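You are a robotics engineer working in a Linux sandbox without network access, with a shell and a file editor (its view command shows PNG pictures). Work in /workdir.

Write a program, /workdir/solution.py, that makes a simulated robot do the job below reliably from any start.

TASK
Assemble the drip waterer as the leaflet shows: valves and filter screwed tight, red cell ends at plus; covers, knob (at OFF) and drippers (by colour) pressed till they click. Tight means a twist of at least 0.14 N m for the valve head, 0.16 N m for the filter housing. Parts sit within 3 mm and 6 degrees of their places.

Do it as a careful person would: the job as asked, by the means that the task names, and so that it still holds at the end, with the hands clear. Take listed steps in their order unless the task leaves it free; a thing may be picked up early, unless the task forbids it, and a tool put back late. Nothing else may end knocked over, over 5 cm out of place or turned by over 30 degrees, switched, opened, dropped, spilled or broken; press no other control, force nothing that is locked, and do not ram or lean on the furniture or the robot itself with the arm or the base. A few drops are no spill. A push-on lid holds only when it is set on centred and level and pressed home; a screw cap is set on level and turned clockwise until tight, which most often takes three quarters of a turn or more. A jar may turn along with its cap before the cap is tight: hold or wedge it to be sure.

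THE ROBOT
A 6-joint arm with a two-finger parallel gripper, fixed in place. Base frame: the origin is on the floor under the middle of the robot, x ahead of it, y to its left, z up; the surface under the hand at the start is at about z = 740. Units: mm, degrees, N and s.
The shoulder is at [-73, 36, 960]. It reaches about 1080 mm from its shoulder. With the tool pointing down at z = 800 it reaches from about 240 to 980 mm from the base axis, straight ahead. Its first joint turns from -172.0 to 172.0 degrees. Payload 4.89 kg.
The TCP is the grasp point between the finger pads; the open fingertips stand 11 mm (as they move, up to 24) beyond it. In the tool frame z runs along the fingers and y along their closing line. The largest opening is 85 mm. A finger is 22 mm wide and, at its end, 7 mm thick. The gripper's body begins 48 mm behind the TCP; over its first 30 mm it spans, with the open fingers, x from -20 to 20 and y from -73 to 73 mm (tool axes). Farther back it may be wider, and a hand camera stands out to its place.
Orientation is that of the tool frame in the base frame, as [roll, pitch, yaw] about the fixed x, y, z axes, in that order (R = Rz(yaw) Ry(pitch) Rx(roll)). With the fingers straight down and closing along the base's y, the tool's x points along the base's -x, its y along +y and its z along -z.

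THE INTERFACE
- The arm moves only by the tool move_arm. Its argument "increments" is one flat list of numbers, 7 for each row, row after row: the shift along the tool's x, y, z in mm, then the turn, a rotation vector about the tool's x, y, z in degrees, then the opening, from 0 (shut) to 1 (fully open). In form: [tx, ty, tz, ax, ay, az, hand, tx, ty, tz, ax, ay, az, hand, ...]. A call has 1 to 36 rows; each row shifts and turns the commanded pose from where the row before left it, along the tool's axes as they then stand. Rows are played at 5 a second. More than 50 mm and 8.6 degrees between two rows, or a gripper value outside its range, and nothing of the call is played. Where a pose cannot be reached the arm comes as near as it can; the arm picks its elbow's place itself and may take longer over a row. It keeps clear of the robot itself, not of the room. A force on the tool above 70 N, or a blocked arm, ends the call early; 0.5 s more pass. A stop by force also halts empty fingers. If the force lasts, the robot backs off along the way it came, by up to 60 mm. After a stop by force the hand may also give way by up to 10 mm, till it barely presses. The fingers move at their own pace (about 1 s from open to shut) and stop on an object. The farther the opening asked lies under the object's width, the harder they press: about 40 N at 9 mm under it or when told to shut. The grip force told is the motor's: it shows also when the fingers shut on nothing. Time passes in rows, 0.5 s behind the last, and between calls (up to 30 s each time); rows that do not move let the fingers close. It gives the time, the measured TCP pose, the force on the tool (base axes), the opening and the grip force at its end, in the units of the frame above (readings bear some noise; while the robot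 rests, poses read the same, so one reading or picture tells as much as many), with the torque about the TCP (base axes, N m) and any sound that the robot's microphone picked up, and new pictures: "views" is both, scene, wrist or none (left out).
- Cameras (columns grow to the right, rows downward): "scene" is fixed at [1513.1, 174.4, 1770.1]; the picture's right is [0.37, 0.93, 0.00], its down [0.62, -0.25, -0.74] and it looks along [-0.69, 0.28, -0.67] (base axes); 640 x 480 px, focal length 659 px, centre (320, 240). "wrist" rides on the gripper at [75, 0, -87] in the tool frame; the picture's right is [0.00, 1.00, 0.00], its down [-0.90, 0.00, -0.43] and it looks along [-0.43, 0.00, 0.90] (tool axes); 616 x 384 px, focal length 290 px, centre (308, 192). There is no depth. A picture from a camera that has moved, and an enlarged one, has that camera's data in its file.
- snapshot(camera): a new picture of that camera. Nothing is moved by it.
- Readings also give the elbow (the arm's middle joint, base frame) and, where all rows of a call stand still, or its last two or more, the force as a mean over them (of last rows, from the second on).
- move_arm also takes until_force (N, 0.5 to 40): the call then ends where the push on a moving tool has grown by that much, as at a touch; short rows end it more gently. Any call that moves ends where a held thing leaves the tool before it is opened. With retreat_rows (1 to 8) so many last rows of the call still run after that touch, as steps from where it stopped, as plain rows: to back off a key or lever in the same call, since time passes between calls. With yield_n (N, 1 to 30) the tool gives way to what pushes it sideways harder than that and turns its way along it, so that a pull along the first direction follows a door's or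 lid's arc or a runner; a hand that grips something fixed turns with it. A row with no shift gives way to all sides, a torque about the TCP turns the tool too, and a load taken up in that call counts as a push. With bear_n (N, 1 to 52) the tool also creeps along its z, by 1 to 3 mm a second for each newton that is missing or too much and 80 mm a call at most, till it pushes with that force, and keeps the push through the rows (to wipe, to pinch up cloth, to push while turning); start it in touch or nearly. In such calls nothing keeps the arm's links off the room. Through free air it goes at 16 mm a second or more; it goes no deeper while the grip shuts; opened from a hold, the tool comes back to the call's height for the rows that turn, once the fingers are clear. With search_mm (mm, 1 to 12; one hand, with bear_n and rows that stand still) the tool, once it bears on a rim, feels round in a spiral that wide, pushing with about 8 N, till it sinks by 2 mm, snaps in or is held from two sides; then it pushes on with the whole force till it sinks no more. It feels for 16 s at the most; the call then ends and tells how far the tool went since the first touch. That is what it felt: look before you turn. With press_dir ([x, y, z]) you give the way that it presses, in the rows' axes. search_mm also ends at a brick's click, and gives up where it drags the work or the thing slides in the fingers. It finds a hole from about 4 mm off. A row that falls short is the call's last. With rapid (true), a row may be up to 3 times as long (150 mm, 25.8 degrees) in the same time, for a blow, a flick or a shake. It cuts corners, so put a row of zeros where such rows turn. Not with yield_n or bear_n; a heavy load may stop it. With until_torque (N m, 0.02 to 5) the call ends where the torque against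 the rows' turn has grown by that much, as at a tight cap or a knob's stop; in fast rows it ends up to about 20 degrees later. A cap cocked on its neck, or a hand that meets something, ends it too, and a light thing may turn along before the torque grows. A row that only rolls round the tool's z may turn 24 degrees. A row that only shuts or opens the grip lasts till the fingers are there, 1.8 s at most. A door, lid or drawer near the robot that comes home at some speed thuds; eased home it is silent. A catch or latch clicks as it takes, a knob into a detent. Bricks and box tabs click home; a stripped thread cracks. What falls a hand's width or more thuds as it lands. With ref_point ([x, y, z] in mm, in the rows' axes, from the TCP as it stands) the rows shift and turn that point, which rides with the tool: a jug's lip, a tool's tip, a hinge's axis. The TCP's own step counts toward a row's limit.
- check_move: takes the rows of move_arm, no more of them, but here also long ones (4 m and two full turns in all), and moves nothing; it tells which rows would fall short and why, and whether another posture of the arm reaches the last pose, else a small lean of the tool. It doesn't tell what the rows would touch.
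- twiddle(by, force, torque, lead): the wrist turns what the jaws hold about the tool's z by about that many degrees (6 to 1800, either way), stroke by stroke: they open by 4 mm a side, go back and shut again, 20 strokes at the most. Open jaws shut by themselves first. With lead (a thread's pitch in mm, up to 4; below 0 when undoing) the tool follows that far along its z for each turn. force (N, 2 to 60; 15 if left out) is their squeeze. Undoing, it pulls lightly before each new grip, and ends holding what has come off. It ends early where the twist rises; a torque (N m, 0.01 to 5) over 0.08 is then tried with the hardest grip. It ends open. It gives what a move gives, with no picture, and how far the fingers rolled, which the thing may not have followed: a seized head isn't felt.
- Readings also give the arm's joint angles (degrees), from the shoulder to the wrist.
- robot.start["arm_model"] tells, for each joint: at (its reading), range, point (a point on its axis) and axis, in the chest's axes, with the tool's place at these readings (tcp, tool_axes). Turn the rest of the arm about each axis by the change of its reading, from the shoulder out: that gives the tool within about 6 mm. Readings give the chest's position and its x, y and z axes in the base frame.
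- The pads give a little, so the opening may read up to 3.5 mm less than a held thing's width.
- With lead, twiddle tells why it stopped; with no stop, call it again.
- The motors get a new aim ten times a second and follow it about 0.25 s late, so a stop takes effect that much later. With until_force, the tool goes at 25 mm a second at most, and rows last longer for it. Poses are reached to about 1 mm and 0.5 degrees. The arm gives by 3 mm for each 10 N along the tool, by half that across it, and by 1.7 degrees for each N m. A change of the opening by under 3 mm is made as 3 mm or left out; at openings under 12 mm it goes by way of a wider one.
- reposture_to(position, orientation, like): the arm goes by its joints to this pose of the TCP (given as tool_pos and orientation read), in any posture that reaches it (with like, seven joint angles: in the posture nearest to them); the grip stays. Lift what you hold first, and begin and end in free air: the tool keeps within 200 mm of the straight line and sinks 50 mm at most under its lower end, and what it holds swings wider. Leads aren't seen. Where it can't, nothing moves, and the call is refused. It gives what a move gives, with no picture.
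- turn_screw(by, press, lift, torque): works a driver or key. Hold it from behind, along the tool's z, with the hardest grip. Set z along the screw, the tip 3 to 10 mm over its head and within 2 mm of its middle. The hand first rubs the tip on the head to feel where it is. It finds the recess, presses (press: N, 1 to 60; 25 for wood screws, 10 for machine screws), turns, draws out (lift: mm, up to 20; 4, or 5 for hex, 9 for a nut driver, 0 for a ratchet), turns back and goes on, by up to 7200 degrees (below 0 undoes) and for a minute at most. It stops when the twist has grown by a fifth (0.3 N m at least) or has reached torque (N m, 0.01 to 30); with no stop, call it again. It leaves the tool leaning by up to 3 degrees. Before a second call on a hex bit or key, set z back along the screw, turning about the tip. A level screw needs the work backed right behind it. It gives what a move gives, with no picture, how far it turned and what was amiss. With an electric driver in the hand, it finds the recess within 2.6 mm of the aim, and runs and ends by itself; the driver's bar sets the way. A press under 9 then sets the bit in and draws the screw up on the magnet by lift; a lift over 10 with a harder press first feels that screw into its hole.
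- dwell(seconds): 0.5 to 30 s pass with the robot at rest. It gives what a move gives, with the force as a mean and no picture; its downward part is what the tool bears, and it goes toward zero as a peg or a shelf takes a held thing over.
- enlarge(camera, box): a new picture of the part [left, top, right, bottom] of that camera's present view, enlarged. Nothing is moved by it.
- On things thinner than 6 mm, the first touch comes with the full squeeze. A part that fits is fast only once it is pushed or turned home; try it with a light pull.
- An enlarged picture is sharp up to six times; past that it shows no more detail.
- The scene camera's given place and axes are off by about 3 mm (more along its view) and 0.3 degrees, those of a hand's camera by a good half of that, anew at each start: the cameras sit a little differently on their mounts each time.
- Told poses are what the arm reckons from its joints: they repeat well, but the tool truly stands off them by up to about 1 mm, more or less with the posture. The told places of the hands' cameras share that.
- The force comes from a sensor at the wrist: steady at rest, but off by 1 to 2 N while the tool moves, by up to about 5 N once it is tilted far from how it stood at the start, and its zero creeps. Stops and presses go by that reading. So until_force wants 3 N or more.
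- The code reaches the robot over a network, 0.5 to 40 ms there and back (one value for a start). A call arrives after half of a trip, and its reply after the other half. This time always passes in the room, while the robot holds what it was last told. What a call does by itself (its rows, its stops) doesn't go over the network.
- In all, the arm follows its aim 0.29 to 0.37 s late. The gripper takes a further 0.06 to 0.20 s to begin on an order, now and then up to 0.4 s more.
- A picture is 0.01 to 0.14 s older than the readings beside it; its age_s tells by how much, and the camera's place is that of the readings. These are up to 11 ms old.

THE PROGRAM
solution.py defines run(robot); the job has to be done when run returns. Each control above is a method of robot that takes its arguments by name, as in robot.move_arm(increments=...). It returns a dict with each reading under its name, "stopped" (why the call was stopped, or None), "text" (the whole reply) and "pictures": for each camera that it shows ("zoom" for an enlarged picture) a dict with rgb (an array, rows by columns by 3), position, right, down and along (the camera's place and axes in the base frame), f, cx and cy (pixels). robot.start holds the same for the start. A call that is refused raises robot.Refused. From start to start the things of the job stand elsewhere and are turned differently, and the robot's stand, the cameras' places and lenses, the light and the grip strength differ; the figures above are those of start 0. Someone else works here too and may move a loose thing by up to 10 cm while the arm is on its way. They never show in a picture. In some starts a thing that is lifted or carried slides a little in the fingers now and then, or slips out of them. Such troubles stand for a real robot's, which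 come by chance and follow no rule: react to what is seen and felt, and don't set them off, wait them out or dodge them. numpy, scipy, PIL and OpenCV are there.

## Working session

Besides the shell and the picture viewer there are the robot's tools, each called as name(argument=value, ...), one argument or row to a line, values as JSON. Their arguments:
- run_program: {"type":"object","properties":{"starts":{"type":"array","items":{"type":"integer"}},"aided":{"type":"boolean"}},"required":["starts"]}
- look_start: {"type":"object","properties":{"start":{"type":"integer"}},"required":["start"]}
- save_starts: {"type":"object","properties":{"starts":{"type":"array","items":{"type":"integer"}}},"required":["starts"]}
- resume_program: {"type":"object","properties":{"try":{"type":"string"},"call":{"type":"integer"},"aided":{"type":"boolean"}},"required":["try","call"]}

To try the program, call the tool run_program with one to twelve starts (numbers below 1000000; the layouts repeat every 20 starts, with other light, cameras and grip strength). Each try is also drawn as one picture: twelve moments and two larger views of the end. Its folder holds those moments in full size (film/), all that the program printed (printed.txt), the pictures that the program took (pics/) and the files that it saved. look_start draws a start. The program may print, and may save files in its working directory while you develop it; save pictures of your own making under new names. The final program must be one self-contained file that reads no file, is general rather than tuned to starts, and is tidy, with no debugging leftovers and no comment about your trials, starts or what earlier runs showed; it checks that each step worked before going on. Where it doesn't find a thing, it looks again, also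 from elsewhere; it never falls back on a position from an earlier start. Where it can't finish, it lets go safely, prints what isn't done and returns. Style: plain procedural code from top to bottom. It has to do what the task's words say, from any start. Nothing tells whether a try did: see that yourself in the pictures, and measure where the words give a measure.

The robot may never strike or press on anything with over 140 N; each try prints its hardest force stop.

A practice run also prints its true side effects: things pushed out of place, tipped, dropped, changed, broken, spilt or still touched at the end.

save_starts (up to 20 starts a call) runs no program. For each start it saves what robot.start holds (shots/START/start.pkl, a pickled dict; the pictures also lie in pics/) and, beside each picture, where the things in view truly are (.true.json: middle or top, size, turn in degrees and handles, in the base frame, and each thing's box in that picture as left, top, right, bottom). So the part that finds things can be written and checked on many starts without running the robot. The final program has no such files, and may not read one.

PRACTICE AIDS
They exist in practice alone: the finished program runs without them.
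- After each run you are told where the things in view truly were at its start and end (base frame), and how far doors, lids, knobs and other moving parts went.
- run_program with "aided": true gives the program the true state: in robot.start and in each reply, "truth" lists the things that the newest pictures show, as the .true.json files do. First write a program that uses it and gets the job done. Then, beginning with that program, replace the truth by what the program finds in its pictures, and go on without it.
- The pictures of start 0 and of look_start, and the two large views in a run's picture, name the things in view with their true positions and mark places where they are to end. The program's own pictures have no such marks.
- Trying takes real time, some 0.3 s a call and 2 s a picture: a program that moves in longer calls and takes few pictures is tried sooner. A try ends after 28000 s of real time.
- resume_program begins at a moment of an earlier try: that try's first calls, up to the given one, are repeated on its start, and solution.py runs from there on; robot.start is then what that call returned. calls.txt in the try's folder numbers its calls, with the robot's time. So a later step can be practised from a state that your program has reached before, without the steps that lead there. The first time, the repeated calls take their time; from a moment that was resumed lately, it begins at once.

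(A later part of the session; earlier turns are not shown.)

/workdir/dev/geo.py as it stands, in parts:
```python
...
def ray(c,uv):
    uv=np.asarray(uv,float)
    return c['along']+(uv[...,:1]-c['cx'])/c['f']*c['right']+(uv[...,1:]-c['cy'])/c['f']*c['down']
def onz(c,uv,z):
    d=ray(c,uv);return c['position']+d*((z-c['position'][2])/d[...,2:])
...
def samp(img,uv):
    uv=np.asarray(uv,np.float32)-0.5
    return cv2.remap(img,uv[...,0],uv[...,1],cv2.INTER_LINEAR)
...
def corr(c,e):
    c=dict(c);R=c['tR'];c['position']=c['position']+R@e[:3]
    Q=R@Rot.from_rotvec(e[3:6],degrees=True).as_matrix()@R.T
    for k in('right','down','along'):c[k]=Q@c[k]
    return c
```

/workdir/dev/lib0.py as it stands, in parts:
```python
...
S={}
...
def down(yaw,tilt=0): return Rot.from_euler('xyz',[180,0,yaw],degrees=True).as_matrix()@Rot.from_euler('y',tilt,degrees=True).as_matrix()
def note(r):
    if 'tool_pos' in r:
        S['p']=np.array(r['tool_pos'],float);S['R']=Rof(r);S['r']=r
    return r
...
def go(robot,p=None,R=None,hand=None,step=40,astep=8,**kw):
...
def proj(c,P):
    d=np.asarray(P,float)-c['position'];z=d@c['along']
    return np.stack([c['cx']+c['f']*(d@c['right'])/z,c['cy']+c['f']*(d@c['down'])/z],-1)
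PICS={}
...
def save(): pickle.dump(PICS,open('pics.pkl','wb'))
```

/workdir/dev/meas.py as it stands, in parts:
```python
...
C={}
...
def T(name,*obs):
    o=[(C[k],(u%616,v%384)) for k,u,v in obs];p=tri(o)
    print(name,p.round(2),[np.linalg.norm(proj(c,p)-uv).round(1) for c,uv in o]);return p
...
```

```bash
cd /workdir; df -h . | tail -1; cat > /tmp/t.py <<'E'
import sys;sys.path.insert(0,'/workdir/dev')
from meas import *
for r in ('007','008'):
    Q=pickle.load(open(f'/workdir/runs/{r}_start12/pics.pkl','rb'))
    for k,c in Q.items():
        c=corr(c,e);R=c['tR'];c['position']=R.T@(c['position']-c['tp'])
        for n in('right','down','along'):c[n]=R.T@c[n]
        C['H'+r+k]=c
# near-side meridian profile: edges along the centre column, converted to heights for a given radius
def merid(k,xy,z0,radii,thr=5):
    c=C[k];u=proj(c,[xy[0],xy[1],z0])[0];col=c['rgb'][:,int(u)-3:int(u)+4].astype(float).mean(1)
    g=np.linalg.norm(ndi.gaussian_filter1d(np.log(col+16),1,axis=0,order=1),axis=1)*100
    print(k)
    for i in range(2,len(g)-2):
        if g[i]==g[max(0,i-3):i+4].max() and g[i]>thr:
            v=i+.5+(g[i-1]-g[i+1])/(2*(g[i-1]-2*g[i]+g[i+1]));d=ray(c,(u,v));h=d[:2]/np.linalg.norm(d[:2]);D=(np.array(xy)-c['position'][:2])@h;sl=d[2]/np.linalg.norm(d[:2])
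            print('   row %.1f g%3d'%(v,g[i]),' '.join('r%.1f:z%.1f'%(r,c['position'][2]+(D-r)*sl-z0) for r in radii))
merid('screen_b',(-352.7,115.5),-26.2,[10.5,9.5,-9.5],6)
merid('housing_b',(-287.9,110.4),-26.2,[20.3,18.75,15.5,-15.5,-18.75],2)
merid('valve_b',(-228.4,40.3),-26.2,[9.6,12.3,-12.3])
merid('drip_b',(-298.1,-19.3),-26.2,[10,9.5,2.5,-1.9],3)
merid('knob_b',(322.45,-103),-26.2,[15,14.5,-14.5],3)
merid('pcover_b',(228.3,59.8),-26.2,[30.5,28,10,9.5,-9.5],1.5)
def widths(k,xy,z0,hs):
    c=C[k];h=np.array(xy)-c['position'][:2];h/=np.linalg.norm(h);n=np.array([-h[1],h[0]])
    for z in hs:
        t=np.arange(-35,35,.05);Q=np.c_[np.array(xy)+t[:,None]*n,np.full(len(t),z0+z)]
        v=np.log(samp(c['rgb'].astype(np.float32),proj(c,Q)[None])[0]+16);g=np.linalg.norm(ndi.gaussian_filter1d(v,3,axis=0,order=1),axis=1)*300
        print(k,z,[(round(float(t[i]),1),int(g[i])) for i in range(3,len(t)-3) if g[i]==g[max(0,i-8):i+8].max() and g[i]>3])
widths('valve_b',(-228.4,40.3),-26.2,[6,22]);widths('housing_b',(-287.9,110.4),-26.2,[5,25,35,44]);widths('pcover_b',(228.3,59.8),-26.2,[10,20]);widths('screen_b',(-352.7,115.5),-26.2,[3,20,35])
# cell lengthwise
c=C['cell_a'];a=np.radians(-4.48);d=np.array([np.cos(a),np.sin(a)]);
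p=onz(c,(907,1352-1152),-19.2) if 0 else onz(c,(907-616,1352-1152),-19.2);print(p)
for off,z in((0,7),(5.5,7+4.3),(-5.5,7+4.3),(0,14)):
    t=np.arange(-32,32,.05);Q=np.c_[p[:2]+t[:,None]*d+off*np.array([-d[1],d[0]]),np.full(len(t),-26.2+z)]
    v=np.log(samp(c['rgb'].astype(np.float32),proj(c,Q)[None])[0]+16);g=np.linalg.norm(ndi.gaussian_filter1d(v,3,axis=0,order=1),axis=1)*300
    print(off,z,[(round(float(t[i]),1),int(g[i])) for i in range(3,len(t)-3) if g[i]==g[max(0,i-8):i+8].max() and g[i]>6])
print((c['position'][:2]-p[:2])@d,c['position'][2]+26.2)
E
python3 /tmp/t.py
```

```text
/dev/vda        252G  1.6G   80G   2% /
screen_b
   row 46.7 g  8 r10.5:z-4.4 r9.5:z-5.7 r-9.5:z-29.6
   row 64.7 g 57 r10.5:z0.5 r9.5:z-0.7 r-9.5:z-23.9
   row 97.9 g 23 r10.5:z9.0 r9.5:z7.9 r-9.5:z-14.0
   row 103.6 g 12 r10.5:z10.5 r9.5:z9.3 r-9.5:z-12.4
   row 108.7 g 11 r10.5:z11.7 r9.5:z10.6 r-9.5:z-10.9
   row 113.6 g 11 r10.5:z12.9 r9.5:z11.8 r-9.5:z-9.5
   row 118.6 g 11 r10.5:z14.1 r9.5:z13.0 r-9.5:z-8.1
   row 128.6 g 12 r10.5:z16.5 r9.5:z15.4 r-9.5:z-5.4
   row 133.7 g 12 r10.5:z17.7 r9.5:z16.6 r-9.5:z-4.0
   row 138.5 g 10 r10.5:z18.8 r9.5:z17.8 r-9.5:z-2.7
   row 143.5 g 11 r10.5:z20.0 r9.5:z18.9 r-9.5:z-1.3
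   row 148.6 g 11 r10.5:z21.2 r9.5:z20.1 r-9.5:z0.0
   row 153.6 g 11 r10.5:z22.3 r9.5:z21.2 r-9.5:z1.4
   row 164.5 g 11 r10.5:z24.7 r9.5:z23.7 r-9.5:z4.2
   row 169.6 g 11 r10.5:z25.9 r9.5:z24.8 r-9.5:z5.5
   row 175.3 g 10 r10.5:z27.1 r9.5:z26.1 r-9.5:z6.9
   row 184.6 g 37 r10.5:z29.1 r9.5:z28.1 r-9.5:z9.3
   row 229.9 g 54 r10.5:z38.5 r9.5:z37.6 r-9.5:z20.1
   row 240.3 g  8 r10.5:z40.6 r9.5:z39.6 r-9.5:z22.5
   row 320.4 g 16 r10.5:z55.3 r9.5:z54.5 r-9.5:z39.6
housing_b
   row 14.7 g  2 r20.3:z-5.7 r18.8:z-7.8 r15.5:z-12.4 r-15.5:z-55.6 r-18.8:z-60.1
   row 25.5 g  4 r20.3:z-2.2 r18.8:z-4.3 r15.5:z-8.7 r-15.5:z-51.0 r-18.8:z-55.5
   row 31.5 g 58 r20.3:z-0.3 r18.8:z-2.4 r15.5:z-6.8 r-15.5:z-48.6 r-18.8:z-53.0
   row 37.2 g  2 r20.3:z1.5 r18.8:z-0.6 r15.5:z-4.9 r-15.5:z-46.2 r-18.8:z-50.6
   row 45.5 g  2 r20.3:z4.0 r18.8:z2.0 r15.5:z-2.3 r-15.5:z-42.9 r-18.8:z-47.2
   row 54.6 g  2 r20.3:z6.8 r18.8:z4.8 r15.5:z0.6 r-15.5:z-39.3 r-18.8:z-43.5
   row 60.8 g  2 r20.3:z8.6 r18.8:z6.7 r15.5:z2.5 r-15.5:z-36.9 r-18.8:z-41.0
   row 67.8 g  2 r20.3:z10.7 r18.8:z8.7 r15.5:z4.7 r-15.5:z-34.2 r-18.8:z-38.3
   row 77.8 g 53 r20.3:z13.5 r18.8:z11.6 r15.5:z7.6 r-15.5:z-30.5 r-18.8:z-34.5
   row 90.2 g  4 r20.3:z17.0 r18.8:z15.1 r15.5:z11.3 r-15.5:z-25.9 r-18.8:z-29.8
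   row 95.4 g  4 r20.3:z18.5 r18.8:z16.6 r15.5:z12.8 r-15.5:z-24.0 r-18.8:z-27.9
   row 170.1 g  4 r20.3:z37.4 r18.8:z35.8 r15.5:z32.4 r-15.5:z0.7 r-18.8:z-2.7
   row 188.0 g  3 r20.3:z41.5 r18.8:z40.0 r15.5:z36.7 r-15.5:z6.1 r-18.8:z2.9
   row 193.0 g  2 r20.3:z42.6 r18.8:z41.1 r15.5:z37.9 r-15.5:z7.5 r-18.8:z4.4
   row 206.7 g  4 r20.3:z45.6 r18.8:z44.2 r15.5:z41.1 r-15.5:z11.5 r-18.8:z8.4
   row 218.0 g  7 r20.3:z48.1 r18.8:z46.7 r15.5:z43.6 r-15.5:z14.7 r-18.8:z11.7
   row 231.1 g  8 r20.3:z50.9 r18.8:z49.4 r15.5:z46.5 r-15.5:z18.3 r-18.8:z15.4
   row 239.1 g  4 r20.3:z52.5 r18.8:z51.1 r15.5:z48.2 r-15.5:z20.5 r-18.8:z17.6
   row 243.9 g  3 r20.3:z53.5 r18.8:z52.1 r15.5:z49.2 r-15.5:z21.8 r-18.8:z18.9
   row 341.3 g  9 r20.3:z71.8 r18.8:z70.6 r15.5:z68.3 r-15.5:z45.6 r-18.8:z43.3
   row 348.6 g  2 r20.3:z73.0 r18.8:z71.9 r15.5:z69.5 r-15.5:z47.3 r-18.8:z44.9
   row 354.2 g 26 r20.3:z73.9 r18.8:z72.8 r15.5:z70.5 r-15.5:z48.5 r-18.8:z46.2
   row 360.5 g 11 r20.3:z75.0 r18.8:z73.9 r15.5:z71.6 r-15.5:z49.9 r-18.8:z47.6
   row 369.5 g 11 r20.3:z76.5 r18.8:z75.4 r15.5:z73.2 r-15.5:z51.8 r-18.8:z49.6
   row 378.5 g 11 r20.3:z78.0 r18.8:z76.9 r15.5:z74.7 r-15.5:z53.8 r-18.8:z51.6
valve_b
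   row 39.8 g 15 r9.6:z-0.3 r12.3:z2.8 r-12.3:z-25.7
   row 126.9 g 95 r9.6:z13.7 r12.3:z16.5 r-12.3:z-9.2
   row 213.3 g 36 r9.6:z26.3 r12.3:z28.9 r-12.3:z5.6
   row 362.8 g 41 r9.6:z45.5 r12.3:z47.7 r-12.3:z28.0
drip_b
   row 57.4 g  5 r10.0:z-1.3 r9.5:z-1.8 r2.5:z-9.9 r-1.9:z-14.9
   row 65.0 g 42 r10.0:z-0.0 r9.5:z-0.6 r2.5:z-8.5 r-1.9:z-13.5
   row 127.6 g 39 r10.0:z10.0 r9.5:z9.5 r2.5:z2.1 r-1.9:z-2.6
   row 131.3 g 51 r10.0:z10.6 r9.5:z10.0 r2.5:z2.7 r-1.9:z-2.0
   row 149.9 g 13 r10.0:z13.4 r9.5:z12.9 r2.5:z5.6 r-1.9:z1.1
   row 156.2 g 22 r10.0:z14.3 r9.5:z13.8 r2.5:z6.6 r-1.9:z2.1
   row 161.2 g 12 r10.0:z15.0 r9.5:z14.5 r2.5:z7.4 r-1.9:z3.0
   row 204.2 g 52 r10.0:z21.2 r9.5:z20.8 r2.5:z14.0 r-1.9:z9.7
   row 254.6 g 50 r10.0:z28.1 r9.5:z27.7 r2.5:z21.3 r-1.9:z17.3
   row 263.0 g 11 r10.0:z29.3 r9.5:z28.8 r2.5:z22.5 r-1.9:z18.5
   row 286.5 g 30 r10.0:z32.3 r9.5:z31.9 r2.5:z25.7 r-1.9:z21.9
knob_b
   row 128.8 g  3 r15.0:z0.1 r14.5:z-0.5 r-14.5:z-31.1
   row 134.3 g 58 r15.0:z1.0 r14.5:z0.4 r-14.5:z-30.0
   row 196.5 g 42 r15.0:z10.7 r14.5:z10.2 r-14.5:z-18.1
   row 222.4 g 29 r15.0:z14.5 r14.5:z14.1 r-14.5:z-13.4
   row 227.0 g 25 r15.0:z15.2 r14.5:z14.7 r-14.5:z-12.6
   row 251.7 g  3 r15.0:z18.8 r14.5:z18.3 r-14.5:z-8.3
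   row 284.2 g 48 r15.0:z23.3 r14.5:z22.8 r-14.5:z-2.7
   row 341.8 g 65 r15.0:z30.9 r14.5:z30.5 r-14.5:z6.6
pcover_b
   row 41.6 g  1 r30.5:z-3.0 r28.0:z-6.4 r10.0:z-31.2 r9.5:z-31.9 r-9.5:z-58.1
   row 49.1 g  9 r30.5:z-0.4 r28.0:z-3.7 r10.0:z-28.1 r9.5:z-28.8 r-9.5:z-54.5
   row 59.0 g  5 r30.5:z3.1 r28.0:z-0.2 r10.0:z-24.0 r9.5:z-24.7 r-9.5:z-49.8
   row 117.9 g 12 r30.5:z21.7 r28.0:z18.8 r10.0:z-2.0 r9.5:z-2.5 r-9.5:z-24.5
   row 127.8 g  6 r30.5:z24.6 r28.0:z21.7 r10.0:z1.4 r9.5:z0.9 r-9.5:z-20.6
   row 135.8 g  1 r30.5:z26.8 r28.0:z24.1 r10.0:z4.1 r9.5:z3.6 r-9.5:z-17.5
   row 204.6 g 71 r30.5:z44.7 r28.0:z42.3 r10.0:z25.3 r9.5:z24.8 r-9.5:z6.8
   row 221.5 g  2 r30.5:z48.7 r28.0:z46.4 r10.0:z30.0 r9.5:z29.6 r-9.5:z12.3
   row 232.3 g  1 r30.5:z51.1 r28.0:z48.9 r10.0:z33.0 r9.5:z32.5 r-9.5:z15.7
   row 240.1 g  1 r30.5:z52.9 r28.0:z50.7 r10.0:z35.0 r9.5:z34.6 r-9.5:z18.0
   row 250.3 g 17 r30.5:z55.1 r28.0:z53.0 r10.0:z37.7 r9.5:z37.2 r-9.5:z21.1
   row 309.1 g 35 r30.5:z67.2 r28.0:z65.3 r10.0:z51.9 r9.5:z51.6 r-9.5:z37.5
   row 332.8 g 39 r30.5:z71.6 r28.0:z69.9 r10.0:z57.2 r9.5:z56.9 r-9.5:z43.6
   row 344.5 g  1 r30.5:z73.8 r28.0:z72.0 r10.0:z59.8 r9.5:z59.4 r-9.5:z46.5
   row 354.8 g  1 r30.5:z75.6 r28.0:z73.9 r10.0:z61.9 r9.5:z61.6 r-9.5:z49.0
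   row 367.2 g  1 r30.5:z77.8 r28.0:z76.1 r10.0:z64.5 r9.5:z64.2 r-9.5:z51.9
valve_b 6 [(-33.5, 159), (-9.2, 11), (-7.6, 4), (-6.3, 19), (-5.7, 21), (-4.8, 4), (-3.9, 3), (-3.3, 5), (0.4, 4), (3.3, 3), (4.6, 4), (5.9, 17), (6.5, 24), (7.8, 3), (8.6, 4), (9.4, 11), (10.2, 6)]
valve_b 22 [(-31.5, 162), (-12.9, 58), (-11.2, 7), (-10.5, 13), (-9.7, 4), (-1.7, 3), (10.1, 15), (10.8, 7), (11.4, 5), (13.0, 56), (34.1, 166)]
housing_b 5 [(-34.9, 3), (-33.2, 3), (-20.4, 15), (-18.3, 26), (-15.8, 4), (15.2, 3), (18.4, 20), (20.4, 22), (21.3, 3)]
housing_b 25 [(-34.8, 3), (-32.5, 12), (-31.1, 3), (-30.2, 5), (-29.3, 3), (-14.5, 3), (-10.6, 3), (-2.9, 3), (8.2, 3), (11.3, 5), (14.7, 6), (16.4, 7), (17.1, 5), (18.9, 8)]
housing_b 35 [(-32.1, 4), (-29.9, 13), (-29.1, 4), (-28.5, 6), (-18.9, 5), (4.7, 3), (13.9, 4), (15.9, 4), (17.1, 5), (18.3, 3), (19.1, 4)]
housing_b 44 [(-29.6, 4), (-27.7, 12), (-26.2, 5), (-25.3, 4), (-24.5, 3), (-18.9, 11), (-18.1, 18), (-15.7, 3), (-14.5, 4), (14.3, 4), (14.7, 4), (16.6, 3), (17.4, 4), (18.9, 12)]
pcover_b 10 [(-31.2, 11), (-28.5, 4), (27.7, 3), (28.3, 7), (30.9, 14)]
pcover_b 20 [(-29.8, 3), (-28.7, 8), (-8.4, 41), (8.2, 48), (28.2, 9), (29.9, 3), (30.8, 20)]
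screen_b 3 [(-34.3, 5), (-12.6, 3), (-10.2, 11), (-9.5, 16), (-8.3, 9), (-7.1, 18), (-6.1, 6), (-5.6, 17), (-4.5, 15), (-3.5, 21), (-2.1, 22), (-0.4, 20), (1.5, 19), (1.9, 20), (3.3, 18), (5.4, 14), (7.0, 20), (7.9, 17), (8.4, 20), (9.8, 15), (10.7, 20)]
screen_b 20 [(-33.6, 12), (-31.8, 6), (-30.9, 4), (-10.9, 3), (-9.5, 16), (-8.5, 20), (-7.2, 21), (-6.7, 22), (-5.5, 23), (-4.8, 21), (-3.7, 4), (-1.7, 3), (1.6, 4), (4.2, 4), (5.8, 19), (6.6, 18), (8.0, 14), (9.2, 11), (9.6, 13), (10.3, 11), (11.1, 17)]
screen_b 35 [(-31.6, 10), (-29.8, 26), (-24.4, 4), (-10.5, 27), (-9.9, 15), (-8.0, 3), (8.3, 15), (10.1, 17), (10.8, 20)]
[223.95435726 -74.93671057 -19.2       ]
0 7 [(-25.3, 39), (8.8, 38), (25.4, 30), (26.1, 22), (28.0, 7)]
5.5 11.3 [(-24.2, 52), (8.5, 33), (24.6, 21), (26.2, 6)]
-5.5 11.3 [(-24.3, 43), (8.5, 33), (24.7, 20), (25.7, 7)]
0 14 [(-23.9, 47), (8.9, 42), (24.5, 28), (25.3, 20), (27.4, 7)]
2.425180350494102 206.08959016505293
```

```bash
cd /workdir; cat dev/lib0.py > solution.py; cat >> solution.py <<'E'
def run(robot):
    note(robot.start)
    b=robot.start['truth'][0];a=np.radians(b['yaw']);Y=b['yaw']
    def B(u,v,z): return np.array([b['centre'][0]+u*np.cos(a)-v*np.sin(a),b['centre'][1]+u*np.sin(a)+v*np.cos(a),z])
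    go(robot,[S['p'][0],S['p'][1],1060]);go(robot,B(0,40,1060),down(Y+90))
    for n,(u,v,z,y) in dict(c0=(0,20,920,90),c1=(-10,-10,890,0),left=(-290,40,930,90),c2=(-10,-10,890,180),right=(280,40,930,90)).items():
        go(robot,B(u,v,z),down(Y+y));r=robot.move_arm(increments=[0,0,0,0,0,0,1]*2,views='wrist');note(r);print(n,B(u,v,z).round(),S['p'],r['stopped'])
        c=r['pictures']['wrist'];c['tp']=S['p'];c['tR']=S['R'];PICS[n]=c
    PICS['scene']=robot.start['pictures']['scene'];PICS['scene']['truth']=robot.start['truth']
    save()
E
```

```text
(no output)
```

run_program(
  starts=[0,1,2,3,4,5,6,7,8,9,10,15],
  aided=true,
)

```text
start 0: the program ran to its end; ended at 25 s after 12 calls; force stops 0; side effects: none; picture: runs/009_start0/film.png
truly, at the start (base frame, mm): waterer base middle [598.0, 500.0, 764.0], turned 128.0 degrees; filter screen middle [781.0, 187.0, 764.0], turned 135.0 degrees; pump roller middle [443.0, 648.0, 751.0], turned 135.0 degrees; pump roller middle [408.0, 684.0, 751.0], turned 135.0 degrees; pump roller middle [373.0, 719.0, 751.0], turned 135.0 degrees; waterer cell middle [502.0, 743.0, 751.0], turned 135.0 degrees; waterer cell middle [467.0, 707.0, 751.0], turned 135.0 degrees; valve head middle [735.0, 325.0, 758.0], turned 135.0 degrees; dripper middle [827.0, 325.0, 755.0], turned 135.0 degrees; valve head middle [781.0, 279.0, 758.0], turned 135.0 degrees; dripper middle [824.0, 414.0, 755.0], turned 135.0 degrees; valve head middle [827.0, 233.0, 758.0], turned 135.0 degrees; dripper middle [873.0, 279.0, 755.0], turned 135.0 degrees; valve head middle [689.0, 279.0, 758.0], turned 135.0 degrees; dripper middle [781.0, 371.0, 755.0], turned 135.0 degrees; filter housing middle [735.0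, 233.0, 768.0], turned 135.0 degrees
truly, at the end (base frame, mm): waterer base middle [598.0, 500.0, 764.0], turned 128.0 degrees; filter screen middle [781.0, 187.0, 764.0], turned 135.0 degrees; pump roller middle [443.0, 648.0, 751.0], turned 135.0 degrees; pump roller middle [408.0, 684.0, 751.0], turned 135.0 degrees; pump roller middle [373.0, 719.0, 751.0], turned 135.0 degrees; waterer cell middle [502.0, 743.0, 751.0], turned 135.0 degrees; waterer cell middle [467.0, 707.0, 751.0], turned 135.0 degrees; valve head middle [735.0, 325.0, 758.0], turned 135.0 degrees; dripper middle [827.0, 325.0, 755.0], turned 135.0 degrees; valve head middle [781.0, 279.0, 758.0], turned 135.0 degrees; dripper middle [824.0, 414.0, 755.0], turned 135.0 degrees; valve head middle [827.0, 233.0, 758.0], turned 135.0 degrees; dripper middle [873.0, 279.0, 755.0], turned 135.0 degrees; valve head middle [689.0, 279.0, 758.0], turned 135.0 degrees; dripper middle [781.0, 371.0, 755.0], turned 135.0 degrees; filter housing middle [735.0, 233.0, 768.0], turned 135.0 degrees
c0 [582. 488. 920.] [582.4 488.  919.9] None
c1 [612. 498. 890.] [611.9 498.  890.6] None
left [745. 247. 930.] [745.3 246.9 929.8] None
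c2 [612. 498. 890.] [612.4 498.5 889.7] None
right [394. 696. 930.] [393.9 696.  929.4] None

start 1: the program ran to its end; ended at 23 s after 12 calls; force stops 0; side effects: none; picture: runs/009_start1/film.png
truly, at the start (base frame, mm): waterer base middle [552.0, 457.0, 764.0], turned 134.0 degrees; filter screen middle [746.0, 152.0, 764.0], turned 135.0 degrees; pump roller middle [408.0, 613.0, 751.0], turned 135.0 degrees; pump roller middle [372.0, 649.0, 751.0], turned 135.0 degrees; pump roller middle [337.0, 684.0, 751.0], turned 135.0 degrees; waterer cell middle [466.0, 707.0, 751.0], turned 135.0 degrees; waterer cell middle [431.0, 672.0, 751.0], turned 135.0 degrees; valve head middle [700.0, 290.0, 758.0], turned 135.0 degrees; dripper middle [792.0, 290.0, 755.0], turned 135.0 degrees; valve head middle [746.0, 244.0, 758.0], turned 135.0 degrees; dripper middle [788.0, 379.0, 755.0], turned 135.0 degrees; valve head middle [792.0, 198.0, 758.0], turned 135.0 degrees; dripper middle [838.0, 244.0, 755.0], turned 135.0 degrees; valve head middle [654.0, 244.0, 758.0], turned 135.0 degrees; dripper middle [746.0, 336.0, 755.0], turned 135.0 degrees; filter housing middle [700.0, 198.0, 768.0], turned 135.0 degrees
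truly, at the end (base frame, mm): waterer base middle [552.0, 457.0, 764.0], turned 134.0 degrees; filter screen middle [746.0, 152.0, 764.0], turned 135.0 degrees; pump roller middle [408.0, 613.0, 751.0], turned 135.0 degrees; pump roller middle [372.0, 649.0, 751.0], turned 135.0 degrees; pump roller middle [337.0, 684.0, 751.0], turned 135.0 degrees; waterer cell middle [466.0, 707.0, 751.0], turned 135.0 degrees; waterer cell middle [431.0, 672.0, 751.0], turned 135.0 degrees; valve head middle [700.0, 290.0, 758.0], turned 135.0 degrees; dripper middle [792.0, 290.0, 755.0], turned 135.0 degrees; valve head middle [746.0, 244.0, 758.0], turned 135.0 degrees; dripper middle [788.0, 379.0, 755.0], turned 135.0 degrees; valve head middle [792.0, 198.0, 758.0], turned 135.0 degrees; dripper middle [838.0, 244.0, 755.0], turned 135.0 degrees; valve head middle [654.0, 244.0, 758.0], turned 135.0 degrees; dripper middle [746.0, 336.0, 755.0], turned 135.0 degrees; filter housing middle [700.0, 198.0, 768.0], turned 135.0 degrees
c0 [538. 443. 920.] [537.6 442.8 920.2] None
c1 [566. 457. 890.] [567.  456.9 889.7] None
left [725. 221. 930.] [725.1 220.1 930. ] None
c2 [566. 457. 890.] [566.6 456.4 889.8] None
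right [329. 631. 930.] [329.2 630.3 929.5] None

start 2: the program ran to its end; ended at 22 s after 12 calls; force stops 0; side effects: none; picture: runs/009_start2/film.png
truly, at the start (base frame, mm): waterer base middle [544.0, 517.0, 764.0], turned 140.0 degrees; filter screen middle [727.0, 199.0, 764.0], turned 139.0 degrees; pump roller middle [373.0, 648.0, 751.0], turned 135.0 degrees; pump roller middle [337.0, 684.0, 751.0], turned 135.0 degrees; pump roller middle [302.0, 719.0, 751.0], turned 135.0 degrees; waterer cell middle [409.0, 853.0, 747.0], turned 119.0 degrees; waterer cell middle [396.0, 707.0, 751.0], turned 135.0 degrees; valve head middle [671.0, 333.0, 758.0], turned 139.0 degrees; dripper middle [763.0, 339.0, 755.0], turned 139.0 degrees; valve head middle [720.0, 290.0, 758.0], turned 139.0 degrees; dripper middle [753.0, 427.0, 755.0], turned 139.0 degrees; valve head middle [769.0, 248.0, 758.0], turned 139.0 degrees; dripper middle [812.0, 297.0, 755.0], turned 139.0 degrees; valve head middle [629.0, 284.0, 758.0], turned 139.0 degrees; dripper middle [714.0, 382.0, 755.0], turned 139.0 degrees; filter housing middle [678.0, 241.0, 768.0], turned 139.0 degrees
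truly, at the end (base frame, mm): waterer base middle [544.0, 517.0, 764.0], turned 140.0 degrees; filter screen middle [727.0, 199.0, 764.0], turned 139.0 degrees; pump roller middle [373.0, 648.0, 751.0], turned 135.0 degrees; pump roller middle [337.0, 684.0, 751.0], turned 135.0 degrees; pump roller middle [302.0, 719.0, 751.0], turned 135.0 degrees; waterer cell middle [409.0, 853.0, 747.0], turned 119.0 degrees; waterer cell middle [396.0, 707.0, 751.0], turned 135.0 degrees; valve head middle [671.0, 333.0, 758.0], turned 139.0 degrees; dripper middle [763.0, 339.0, 755.0], turned 139.0 degrees; valve head middle [720.0, 290.0, 758.0], turned 139.0 degrees; dripper middle [753.0, 427.0, 755.0], turned 139.0 degrees; valve head middle [769.0, 248.0, 758.0], turned 139.0 degrees; dripper middle [812.0, 297.0, 755.0], turned 139.0 degrees; valve head middle [629.0, 284.0, 758.0], turned 139.0 degrees; dripper middle [714.0, 382.0, 755.0], turned 139.0 degrees; filter housing middle [678.0, 241.0, 768.0], turned 139.0 degrees
c0 [531. 502. 920.] [531.2 501.5 919.9] None
c1 [558. 518. 890.] [557.9 518.  890. ] None
left [740. 300. 930.] [740.7 299.6 929.2] None
c2 [558. 518. 890.] [558.  518.  889.8] None
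right [304. 666. 930.] [303.9 665.7 929.4] None

start 3: the program ran to its end; ended at 22 s after 12 calls; force stops 0; side effects: none; picture: runs/009_start3/film.png
truly, at the start (base frame, mm): waterer base middle [508.0, 549.0, 764.0], turned 134.0 degrees; filter screen middle [675.0, 223.0, 764.0], turned 135.0 degrees; pump roller middle [337.0, 684.0, 751.0], turned 135.0 degrees; pump roller middle [302.0, 719.0, 751.0], turned 135.0 degrees; pump roller middle [267.0, 754.0, 751.0], turned 135.0 degrees; waterer cell middle [396.0, 778.0, 751.0], turned 135.0 degrees; waterer cell middle [361.0, 743.0, 751.0], turned 135.0 degrees; valve head middle [629.0, 361.0, 758.0], turned 135.0 degrees; dripper middle [721.0, 361.0, 755.0], turned 135.0 degrees; valve head middle [675.0, 315.0, 758.0], turned 135.0 degrees; dripper middle [718.0, 449.0, 755.0], turned 135.0 degrees; valve head middle [721.0, 269.0, 758.0], turned 135.0 degrees; dripper middle [767.0, 315.0, 755.0], turned 135.0 degrees; valve head middle [583.0, 315.0, 758.0], turned 135.0 degrees; dripper middle [675.0, 407.0, 755.0], turned 135.0 degrees; filter housing middle [629.0, 269.0, 768.0], turned 135.0 degrees
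truly, at the end (base frame, mm): waterer base middle [508.0, 549.0, 764.0], turned 134.0 degrees; filter screen middle [675.0, 223.0, 764.0], turned 135.0 degrees; pump roller middle [337.0, 684.0, 751.0], turned 135.0 degrees; pump roller middle [302.0, 719.0, 751.0], turned 135.0 degrees; pump roller middle [267.0, 754.0, 751.0], turned 135.0 degrees; waterer cell middle [396.0, 778.0, 751.0], turned 135.0 degrees; waterer cell middle [361.0, 743.0, 751.0], turned 135.0 degrees; valve head middle [629.0, 361.0, 758.0], turned 135.0 degrees; dripper middle [721.0, 361.0, 755.0], turned 135.0 degrees; valve head middle [675.0, 315.0, 758.0], turned 135.0 degrees; dripper middle [718.0, 449.0, 755.0], turned 135.0 degrees; valve head middle [721.0, 269.0, 758.0], turned 135.0 degrees; dripper middle [767.0, 315.0, 755.0], turned 135.0 degrees; valve head middle [583.0, 315.0, 758.0], turned 135.0 degrees; dripper middle [675.0, 407.0, 755.0], turned 135.0 degrees; filter housing middle [629.0, 269.0, 768.0], turned 135.0 degrees
c0 [494. 535. 920.] [493.5 535.3 920.5] None
c1 [522. 549. 890.] [522.9 548.8 890.2] None
left [681. 313. 930.] [680.7 312.1 930.1] None
c2 [522. 549. 890.] [522.5 548.7 889.8] None
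right [285. 723. 930.] [285.3 722.2 929.7] None

start 4: the program ran to its end; ended at 22 s after 12 calls; force stops 0; side effects: none; picture: runs/009_start4/film.png
truly, at the start (base frame, mm): waterer base middle [521.0, 496.0, 764.0], turned 145.0 degrees; filter screen middle [711.0, 187.0, 764.0], turned 135.0 degrees; pump roller middle [373.0, 648.0, 751.0], turned 135.0 degrees; pump roller middle [337.0, 684.0, 751.0], turned 135.0 degrees; pump roller middle [302.0, 719.0, 751.0], turned 135.0 degrees; waterer cell middle [431.0, 743.0, 751.0], turned 135.0 degrees; waterer cell middle [396.0, 707.0, 751.0], turned 135.0 degrees; valve head middle [665.0, 325.0, 758.0], turned 135.0 degrees; dripper middle [757.0, 325.0, 755.0], turned 135.0 degrees; valve head middle [711.0, 279.0, 758.0], turned 135.0 degrees; dripper middle [753.0, 414.0, 755.0], turned 135.0 degrees; valve head middle [757.0, 233.0, 758.0], turned 135.0 degrees; dripper middle [803.0, 279.0, 755.0], turned 135.0 degrees; valve head middle [619.0, 279.0, 758.0], turned 135.0 degrees; dripper middle [711.0, 371.0, 755.0], turned 135.0 degrees; filter housing middle [665.0, 233.0, 768.0], turned 135.0 degrees
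truly, at the end (base frame, mm): waterer base middle [521.0, 496.0, 764.0], turned 145.0 degrees; filter screen middle [711.0, 187.0, 764.0], turned 135.0 degrees; pump roller middle [373.0, 648.0, 751.0], turned 135.0 degrees; pump roller middle [337.0, 684.0, 751.0], turned 135.0 degrees; pump roller middle [302.0, 719.0, 751.0], turned 135.0 degrees; waterer cell middle [431.0, 743.0, 751.0], turned 135.0 degrees; waterer cell middle [396.0, 707.0, 751.0], turned 135.0 degrees; valve head middle [665.0, 325.0, 758.0], turned 135.0 degrees; dripper middle [757.0, 325.0, 755.0], turned 135.0 degrees; valve head middle [711.0, 279.0, 758.0], turned 135.0 degrees; dripper middle [753.0, 414.0, 755.0], turned 135.0 degrees; valve head middle [757.0, 233.0, 758.0], turned 135.0 degrees; dripper middle [803.0, 279.0, 755.0], turned 135.0 degrees; valve head middle [619.0, 279.0, 758.0], turned 135.0 degrees; dripper middle [711.0, 371.0, 755.0], turned 135.0 degrees; filter housing middle [665.0, 233.0, 768.0], turned 135.0 degrees
c0 [510. 480. 920.] [509.1 478.8 919.7] None
c1 [535. 498. 890.] [535.2 498.2 890.1] None
left [736. 297. 930.] [735.6 297.  929.6] None
c2 [535. 498. 890.] [534.9 497.8 889.4] None
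right [269. 624. 930.] [268.3 622.6 929.5] None

start 5: the program ran to its end; ended at 22 s after 12 calls; force stops 0; side effects: none; picture: runs/009_start5/film.png
truly, at the start (base frame, mm): waterer base middle [461.0, 423.0, 764.0], turned 137.0 degrees; filter screen middle [640.0, 117.0, 764.0], turned 135.0 degrees; pump roller middle [302.0, 578.0, 751.0], turned 135.0 degrees; pump roller middle [267.0, 613.0, 751.0], turned 135.0 degrees; pump roller middle [231.0, 648.0, 751.0], turned 135.0 degrees; waterer cell middle [346.0, 753.0, 747.0], turned -57.0 degrees; waterer cell middle [325.0, 636.0, 751.0], turned 135.0 degrees; valve head middle [594.0, 255.0, 758.0], turned 135.0 degrees; dripper middle [686.0, 255.0, 755.0], turned 135.0 degrees; valve head middle [640.0, 209.0, 758.0], turned 135.0 degrees; dripper middle [682.0, 343.0, 755.0], turned 135.0 degrees; valve head middle [686.0, 163.0, 758.0], turned 135.0 degrees; dripper middle [732.0, 209.0, 755.0], turned 135.0 degrees; valve head middle [548.0, 209.0, 758.0], turned 135.0 degrees; dripper middle [640.0, 301.0, 755.0], turned 135.0 degrees; filter housing middle [594.0, 163.0, 768.0], turned 135.0 degrees
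truly, at the end (base frame, mm): waterer base middle [461.0, 423.0, 764.0], turned 137.0 degrees; filter screen middle [640.0, 117.0, 764.0], turned 135.0 degrees; pump roller middle [302.0, 578.0, 751.0], turned 135.0 degrees; pump roller middle [267.0, 613.0, 751.0], turned 135.0 degrees; pump roller middle [231.0, 648.0, 751.0], turned 135.0 degrees; waterer cell middle [346.0, 753.0, 747.0], turned -57.0 degrees; waterer cell middle [325.0, 636.0, 751.0], turned 135.0 degrees; valve head middle [594.0, 255.0, 758.0], turned 135.0 degrees; dripper middle [686.0, 255.0, 755.0], turned 135.0 degrees; valve head middle [640.0, 209.0, 758.0], turned 135.0 degrees; dripper middle [682.0, 343.0, 755.0], turned 135.0 degrees; valve head middle [686.0, 163.0, 758.0], turned 135.0 degrees; dripper middle [732.0, 209.0, 755.0], turned 135.0 degrees; valve head middle [548.0, 209.0, 758.0], turned 135.0 degrees; dripper middle [640.0, 301.0, 755.0], turned 135.0 degrees; filter housing middle [594.0, 163.0, 768.0], turned 135.0 degrees
c0 [447. 408. 920.] [447.2 408.2 919.8] None
c1 [475. 423. 890.] [475.9 422.7 889.8] None
left [646. 196. 930.] [646.3 195.9 929.1] None
c2 [475. 423. 890.] [475.3 423.3 890. ] None
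right [229. 585. 930.] [229.3 584.1 928.9] None

start 6: the program ran to its end; ended at 24 s after 12 calls; force stops 0; side effects: none; picture: runs/009_start6/film.png
truly, at the start (base frame, mm): waterer base middle [591.0, 355.0, 764.0], turned 142.0 degrees; filter screen middle [781.0, 46.0, 764.0], turned 135.0 degrees; pump roller middle [443.0, 507.0, 751.0], turned 135.0 degrees; pump roller middle [408.0, 543.0, 751.0], turned 135.0 degrees; pump roller middle [372.0, 578.0, 751.0], turned 135.0 degrees; waterer cell middle [502.0, 601.0, 751.0], turned 135.0 degrees; waterer cell middle [466.0, 566.0, 751.0], turned 135.0 degrees; valve head middle [735.0, 184.0, 758.0], turned 135.0 degrees; dripper middle [827.0, 184.0, 755.0], turned 135.0 degrees; valve head middle [781.0, 138.0, 758.0], turned 135.0 degrees; dripper middle [824.0, 273.0, 755.0], turned 135.0 degrees; valve head middle [827.0, 92.0, 758.0], turned 135.0 degrees; dripper middle [873.0, 138.0, 755.0], turned 135.0 degrees; valve head middle [689.0, 138.0, 758.0], turned 135.0 degrees; dripper middle [781.0, 230.0, 755.0], turned 135.0 degrees; filter housing middle [735.0, 92.0, 768.0], turned 135.0 degrees
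truly, at the end (base frame, mm): waterer base middle [591.0, 355.0, 764.0], turned 142.0 degrees; filter screen middle [781.0, 46.0, 764.0], turned 135.0 degrees; pump roller middle [443.0, 507.0, 751.0], turned 135.0 degrees; pump roller middle [408.0, 543.0, 751.0], turned 135.0 degrees; pump roller middle [372.0, 578.0, 751.0], turned 135.0 degrees; waterer cell middle [502.0, 601.0, 751.0], turned 135.0 degrees; waterer cell middle [466.0, 566.0, 751.0], turned 135.0 degrees; valve head middle [735.0, 184.0, 758.0], turned 135.0 degrees; dripper middle [827.0, 184.0, 755.0], turned 135.0 degrees; valve head middle [781.0, 138.0, 758.0], turned 135.0 degrees; dripper middle [824.0, 273.0, 755.0], turned 135.0 degrees; valve head middle [827.0, 92.0, 758.0], turned 135.0 degrees; dripper middle [873.0, 138.0, 755.0], turned 135.0 degrees; valve head middle [689.0, 138.0, 758.0], turned 135.0 degrees; dripper middle [781.0, 230.0, 755.0], turned 135.0 degrees; filter housing middle [735.0, 92.0, 768.0], turned 135.0 degrees
c0 [579. 339. 920.] [579.3 339.2 919.7] None
c1 [605. 357. 890.] [605.9 356.8 890. ] None
left [795. 145. 930.] [794.8 144.8 929.8] None
c2 [605. 357. 890.] [605.7 356.8 890. ] None
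right [346. 496. 930.] [346.4 495.8 929.7] None

start 7: the program ran to its end; ended at 23 s after 12 calls; force stops 0; side effects: none; picture: runs/009_start7/film.png
truly, at the start (base frame, mm): waterer base middle [599.0, 490.0, 764.0], turned 133.0 degrees; filter screen middle [781.0, 187.0, 764.0], turned 135.0 degrees; pump roller middle [443.0, 648.0, 751.0], turned 135.0 degrees; pump roller middle [408.0, 684.0, 751.0], turned 135.0 degrees; pump roller middle [373.0, 719.0, 751.0], turned 135.0 degrees; waterer cell middle [515.0, 817.0, 747.0], turned 45.0 degrees; waterer cell middle [467.0, 707.0, 751.0], turned 135.0 degrees; valve head middle [735.0, 325.0, 758.0], turned 135.0 degrees; dripper middle [827.0, 325.0, 755.0], turned 135.0 degrees; valve head middle [781.0, 279.0, 758.0], turned 135.0 degrees; dripper middle [824.0, 414.0, 755.0], turned 135.0 degrees; valve head middle [827.0, 233.0, 758.0], turned 135.0 degrees; dripper middle [873.0, 279.0, 755.0], turned 135.0 degrees; valve head middle [689.0, 279.0, 758.0], turned 135.0 degrees; dripper middle [781.0, 371.0, 755.0], turned 135.0 degrees; filter housing middle [735.0, 233.0, 768.0], turned 135.0 degrees
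truly, at the end (base frame, mm): waterer base middle [599.0, 490.0, 764.0], turned 133.0 degrees; filter screen middle [781.0, 187.0, 764.0], turned 135.0 degrees; pump roller middle [443.0, 648.0, 751.0], turned 135.0 degrees; pump roller middle [408.0, 684.0, 751.0], turned 135.0 degrees; pump roller middle [373.0, 719.0, 751.0], turned 135.0 degrees; waterer cell middle [515.0, 817.0, 747.0], turned 45.0 degrees; waterer cell middle [467.0, 707.0, 751.0], turned 135.0 degrees; valve head middle [735.0, 325.0, 758.0], turned 135.0 degrees; dripper middle [827.0, 325.0, 755.0], turned 135.0 degrees; valve head middle [781.0, 279.0, 758.0], turned 135.0 degrees; dripper middle [824.0, 414.0, 755.0], turned 135.0 degrees; valve head middle [827.0, 233.0, 758.0], turned 135.0 degrees; dripper middle [873.0, 279.0, 755.0], turned 135.0 degrees; valve head middle [689.0, 279.0, 758.0], turned 135.0 degrees; dripper middle [781.0, 371.0, 755.0], turned 135.0 degrees; filter housing middle [735.0, 233.0, 768.0], turned 135.0 degrees
c0 [584. 476. 920.] [584.3 476.3 920. ] None
c1 [613. 490. 890.] [612.9 489.8 889.8] None
left [768. 251. 930.] [767.6 250.6 929.9] None
c2 [613. 490. 890.] [612.9 490.1 889.8] None
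right [379. 667. 930.] [378.3 667.2 929.5] None

start 8: the program ran to its end; ended at 22 s after 12 calls; force stops 0; side effects: none; picture: runs/009_start8/film.png
truly, at the start (base frame, mm): waterer base middle [460.0, 413.0, 764.0], turned 139.0 degrees; filter screen middle [640.0, 117.0, 764.0], turned 135.0 degrees; pump roller middle [302.0, 578.0, 751.0], turned 135.0 degrees; pump roller middle [267.0, 613.0, 751.0], turned 135.0 degrees; pump roller middle [231.0, 648.0, 751.0], turned 135.0 degrees; waterer cell middle [361.0, 672.0, 751.0], turned 135.0 degrees; waterer cell middle [325.0, 636.0, 751.0], turned 135.0 degrees; valve head middle [594.0, 255.0, 758.0], turned 135.0 degrees; dripper middle [686.0, 255.0, 755.0], turned 135.0 degrees; valve head middle [640.0, 209.0, 758.0], turned 135.0 degrees; dripper middle [682.0, 343.0, 755.0], turned 135.0 degrees; valve head middle [686.0, 163.0, 758.0], turned 135.0 degrees; dripper middle [732.0, 209.0, 755.0], turned 135.0 degrees; valve head middle [548.0, 209.0, 758.0], turned 135.0 degrees; dripper middle [640.0, 301.0, 755.0], turned 135.0 degrees; filter housing middle [594.0, 163.0, 768.0], turned 135.0 degrees
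truly, at the end (base frame, mm): waterer base middle [460.0, 413.0, 764.0], turned 139.0 degrees; filter screen middle [640.0, 117.0, 764.0], turned 135.0 degrees; pump roller middle [302.0, 578.0, 751.0], turned 135.0 degrees; pump roller middle [267.0, 613.0, 751.0], turned 135.0 degrees; pump roller middle [231.0, 648.0, 751.0], turned 135.0 degrees; waterer cell middle [361.0, 672.0, 751.0], turned 135.0 degrees; waterer cell middle [325.0, 636.0, 751.0], turned 135.0 degrees; valve head middle [594.0, 255.0, 758.0], turned 135.0 degrees; dripper middle [686.0, 255.0, 755.0], turned 135.0 degrees; valve head middle [640.0, 209.0, 758.0], turned 135.0 degrees; dripper middle [682.0, 343.0, 755.0], turned 135.0 degrees; valve head middle [686.0, 163.0, 758.0], turned 135.0 degrees; dripper middle [732.0, 209.0, 755.0], turned 135.0 degrees; valve head middle [548.0, 209.0, 758.0], turned 135.0 degrees; dripper middle [640.0, 301.0, 755.0], turned 135.0 degrees; filter housing middle [594.0, 163.0, 768.0], turned 135.0 degrees
c0 [447. 398. 920.] [446.7 398.3 919.8] None
c1 [474. 414. 890.] [474.3 413.8 889.9] None
left [653. 193. 930.] [653.4 192.5 929.7] None
c2 [474. 414. 890.] [474.3 414.3 889.9] None
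right [222. 567. 930.] [222.7 566.2 929.7] None

start 9: the program ran to its end; ended at 22 s after 12 calls; force stops 0; side effects: none; picture: runs/009_start9/film.png
truly, at the start (base frame, mm): waterer base middle [552.0, 404.0, 764.0], turned 136.0 degrees; filter screen middle [753.0, 84.0, 764.0], turned 135.0 degrees; pump roller middle [408.0, 542.0, 751.0], turned 135.0 degrees; pump roller middle [373.0, 578.0, 751.0], turned 135.0 degrees; pump roller middle [337.0, 613.0, 751.0], turned 135.0 degrees; waterer cell middle [467.0, 636.0, 751.0], turned 135.0 degrees; waterer cell middle [431.0, 601.0, 751.0], turned 135.0 degrees; valve head middle [706.0, 222.0, 758.0], turned 135.0 degrees; dripper middle [798.0, 223.0, 755.0], turned 135.0 degrees; valve head middle [753.0, 176.0, 758.0], turned 135.0 degrees; dripper middle [794.0, 311.0, 755.0], turned 135.0 degrees; valve head middle [799.0, 131.0, 758.0], turned 135.0 degrees; dripper middle [845.0, 177.0, 755.0], turned 135.0 degrees; valve head middle [661.0, 176.0, 758.0], turned 135.0 degrees; dripper middle [752.0, 268.0, 755.0], turned 135.0 degrees; filter housing middle [707.0, 130.0, 768.0], turned 135.0 degrees
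truly, at the end (base frame, mm): waterer base middle [552.0, 404.0, 764.0], turned 136.0 degrees; filter screen middle [753.0, 84.0, 764.0], turned 135.0 degrees; pump roller middle [408.0, 542.0, 751.0], turned 135.0 degrees; pump roller middle [373.0, 578.0, 751.0], turned 135.0 degrees; pump roller middle [337.0, 613.0, 751.0], turned 135.0 degrees; waterer cell middle [467.0, 636.0, 751.0], turned 135.0 degrees; waterer cell middle [431.0, 601.0, 751.0], turned 135.0 degrees; valve head middle [706.0, 222.0, 758.0], turned 135.0 degrees; dripper middle [798.0, 223.0, 755.0], turned 135.0 degrees; valve head middle [753.0, 176.0, 758.0], turned 135.0 degrees; dripper middle [794.0, 311.0, 755.0], turned 135.0 degrees; valve head middle [799.0, 131.0, 758.0], turned 135.0 degrees; dripper middle [845.0, 177.0, 755.0], turned 135.0 degrees; valve head middle [661.0, 176.0, 758.0], turned 135.0 degrees; dripper middle [752.0, 268.0, 755.0], turned 135.0 degrees; filter housing middle [707.0, 130.0, 768.0], turned 135.0 degrees
c0 [538. 390. 920.] [537.9 389.4 920.2] None
c1 [566. 404. 890.] [566.  404.5 890.5] None
left [733. 174. 930.] [732.9 173.6 929.6] None
c2 [566. 404. 890.] [566.4 404.4 890.5] None
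right [323. 570. 930.] [323.  569.  929.6] None

start 10: the program ran to its end; ended at 23 s after 12 calls; force stops 0; side effects: none; picture: runs/009_start10/film.png
truly, at the start (base frame, mm): waterer base middle [540.0, 364.0, 764.0], turned 136.0 degrees; filter screen middle [711.0, 46.0, 764.0], turned 135.0 degrees; pump roller middle [373.0, 507.0, 751.0], turned 135.0 degrees; pump roller middle [337.0, 542.0, 751.0], turned 135.0 degrees; pump roller middle [302.0, 578.0, 751.0], turned 135.0 degrees; waterer cell middle [448.0, 692.0, 747.0], turned -49.0 degrees; waterer cell middle [396.0, 566.0, 751.0], turned 135.0 degrees; valve head middle [665.0, 184.0, 758.0], turned 135.0 degrees; dripper middle [757.0, 184.0, 755.0], turned 135.0 degrees; valve head middle [711.0, 138.0, 758.0], turned 135.0 degrees; dripper middle [753.0, 272.0, 755.0], turned 135.0 degrees; valve head middle [757.0, 92.0, 758.0], turned 135.0 degrees; dripper middle [803.0, 138.0, 755.0], turned 135.0 degrees; valve head middle [619.0, 138.0, 758.0], turned 135.0 degrees; dripper middle [711.0, 230.0, 755.0], turned 135.0 degrees; filter housing middle [665.0, 92.0, 768.0], turned 135.0 degrees
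truly, at the end (base frame, mm): waterer base middle [540.0, 364.0, 764.0], turned 136.0 degrees; filter screen middle [711.0, 46.0, 764.0], turned 135.0 degrees; pump roller middle [373.0, 507.0, 751.0], turned 135.0 degrees; pump roller middle [337.0, 542.0, 751.0], turned 135.0 degrees; pump roller middle [302.0, 578.0, 751.0], turned 135.0 degrees; waterer cell middle [448.0, 692.0, 747.0], turned -49.0 degrees; waterer cell middle [396.0, 566.0, 751.0], turned 135.0 degrees; valve head middle [665.0, 184.0, 758.0], turned 135.0 degrees; dripper middle [757.0, 184.0, 755.0], turned 135.0 degrees; valve head middle [711.0, 138.0, 758.0], turned 135.0 degrees; dripper middle [753.0, 272.0, 755.0], turned 135.0 degrees; valve head middle [757.0, 92.0, 758.0], turned 135.0 degrees; dripper middle [803.0, 138.0, 755.0], turned 135.0 degrees; valve head middle [619.0, 138.0, 758.0], turned 135.0 degrees; dripper middle [711.0, 230.0, 755.0], turned 135.0 degrees; filter housing middle [665.0, 92.0, 768.0], turned 135.0 degrees
c0 [526. 350. 920.] [525.7 349.7 920.2] None
c1 [554. 364. 890.] [554.1 364.2 889.9] None
left [721. 134. 930.] [720.9 134.2 930.2] None
c2 [554. 364. 890.] [553.7 364.5 890.4] None
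right [311. 530. 930.] [311.1 530.  929.7] None

start 15: the program ran to its end; ended at 21 s after 12 calls; force stops 0; side effects: none; picture: runs/009_start15/film.png
truly, at the start (base frame, mm): waterer base middle [520.0, 348.0, 764.0], turned 131.0 degrees; filter screen middle [711.0, 51.0, 764.0], turned 136.0 degrees; pump roller middle [373.0, 507.0, 751.0], turned 135.0 degrees; pump roller middle [337.0, 542.0, 751.0], turned 135.0 degrees; pump roller middle [302.0, 578.0, 751.0], turned 135.0 degrees; waterer cell middle [457.0, 669.0, 747.0], turned 133.0 degrees; waterer cell middle [396.0, 566.0, 751.0], turned 135.0 degrees; valve head middle [664.0, 188.0, 758.0], turned 136.0 degrees; dripper middle [756.0, 190.0, 755.0], turned 136.0 degrees; valve head middle [710.0, 143.0, 758.0], turned 136.0 degrees; dripper middle [751.0, 278.0, 755.0], turned 136.0 degrees; valve head middle [757.0, 98.0, 758.0], turned 136.0 degrees; dripper middle [802.0, 144.0, 755.0], turned 136.0 degrees; valve head middle [618.0, 142.0, 758.0], turned 136.0 degrees; dripper middle [709.0, 235.0, 755.0], turned 136.0 degrees; filter housing middle [665.0, 96.0, 768.0], turned 136.0 degrees
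truly, at the end (base frame, mm): waterer base middle [520.0, 348.0, 764.0], turned 131.0 degrees; filter screen middle [711.0, 51.0, 764.0], turned 136.0 degrees; pump roller middle [373.0, 507.0, 751.0], turned 135.0 degrees; pump roller middle [337.0, 542.0, 751.0], turned 135.0 degrees; pump roller middle [302.0, 578.0, 751.0], turned 135.0 degrees; waterer cell middle [457.0, 669.0, 747.0], turned 133.0 degrees; waterer cell middle [396.0, 566.0, 751.0], turned 135.0 degrees; valve head middle [664.0, 188.0, 758.0], turned 136.0 degrees; dripper middle [756.0, 190.0, 755.0], turned 136.0 degrees; valve head middle [710.0, 143.0, 758.0], turned 136.0 degrees; dripper middle [751.0, 278.0, 755.0], turned 136.0 degrees; valve head middle [757.0, 98.0, 758.0], turned 136.0 degrees; dripper middle [802.0, 144.0, 755.0], turned 136.0 degrees; valve head middle [618.0, 142.0, 758.0], turned 136.0 degrees; dripper middle [709.0, 235.0, 755.0], turned 136.0 degrees; filter housing middle [665.0, 96.0, 768.0], turned 136.0 degrees
c0 [505. 335. 920.] [504.6 335.4 920.1] None
c1 [534. 347. 890.] [534.1 347.3 889.5] None
left [680. 103. 930.] [680.4 102.7 929.7] None
c2 [534. 347. 890.] [534.  347.4 890.1] None
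right [306. 533. 930.] [306.4 533.2 930.2] None
```

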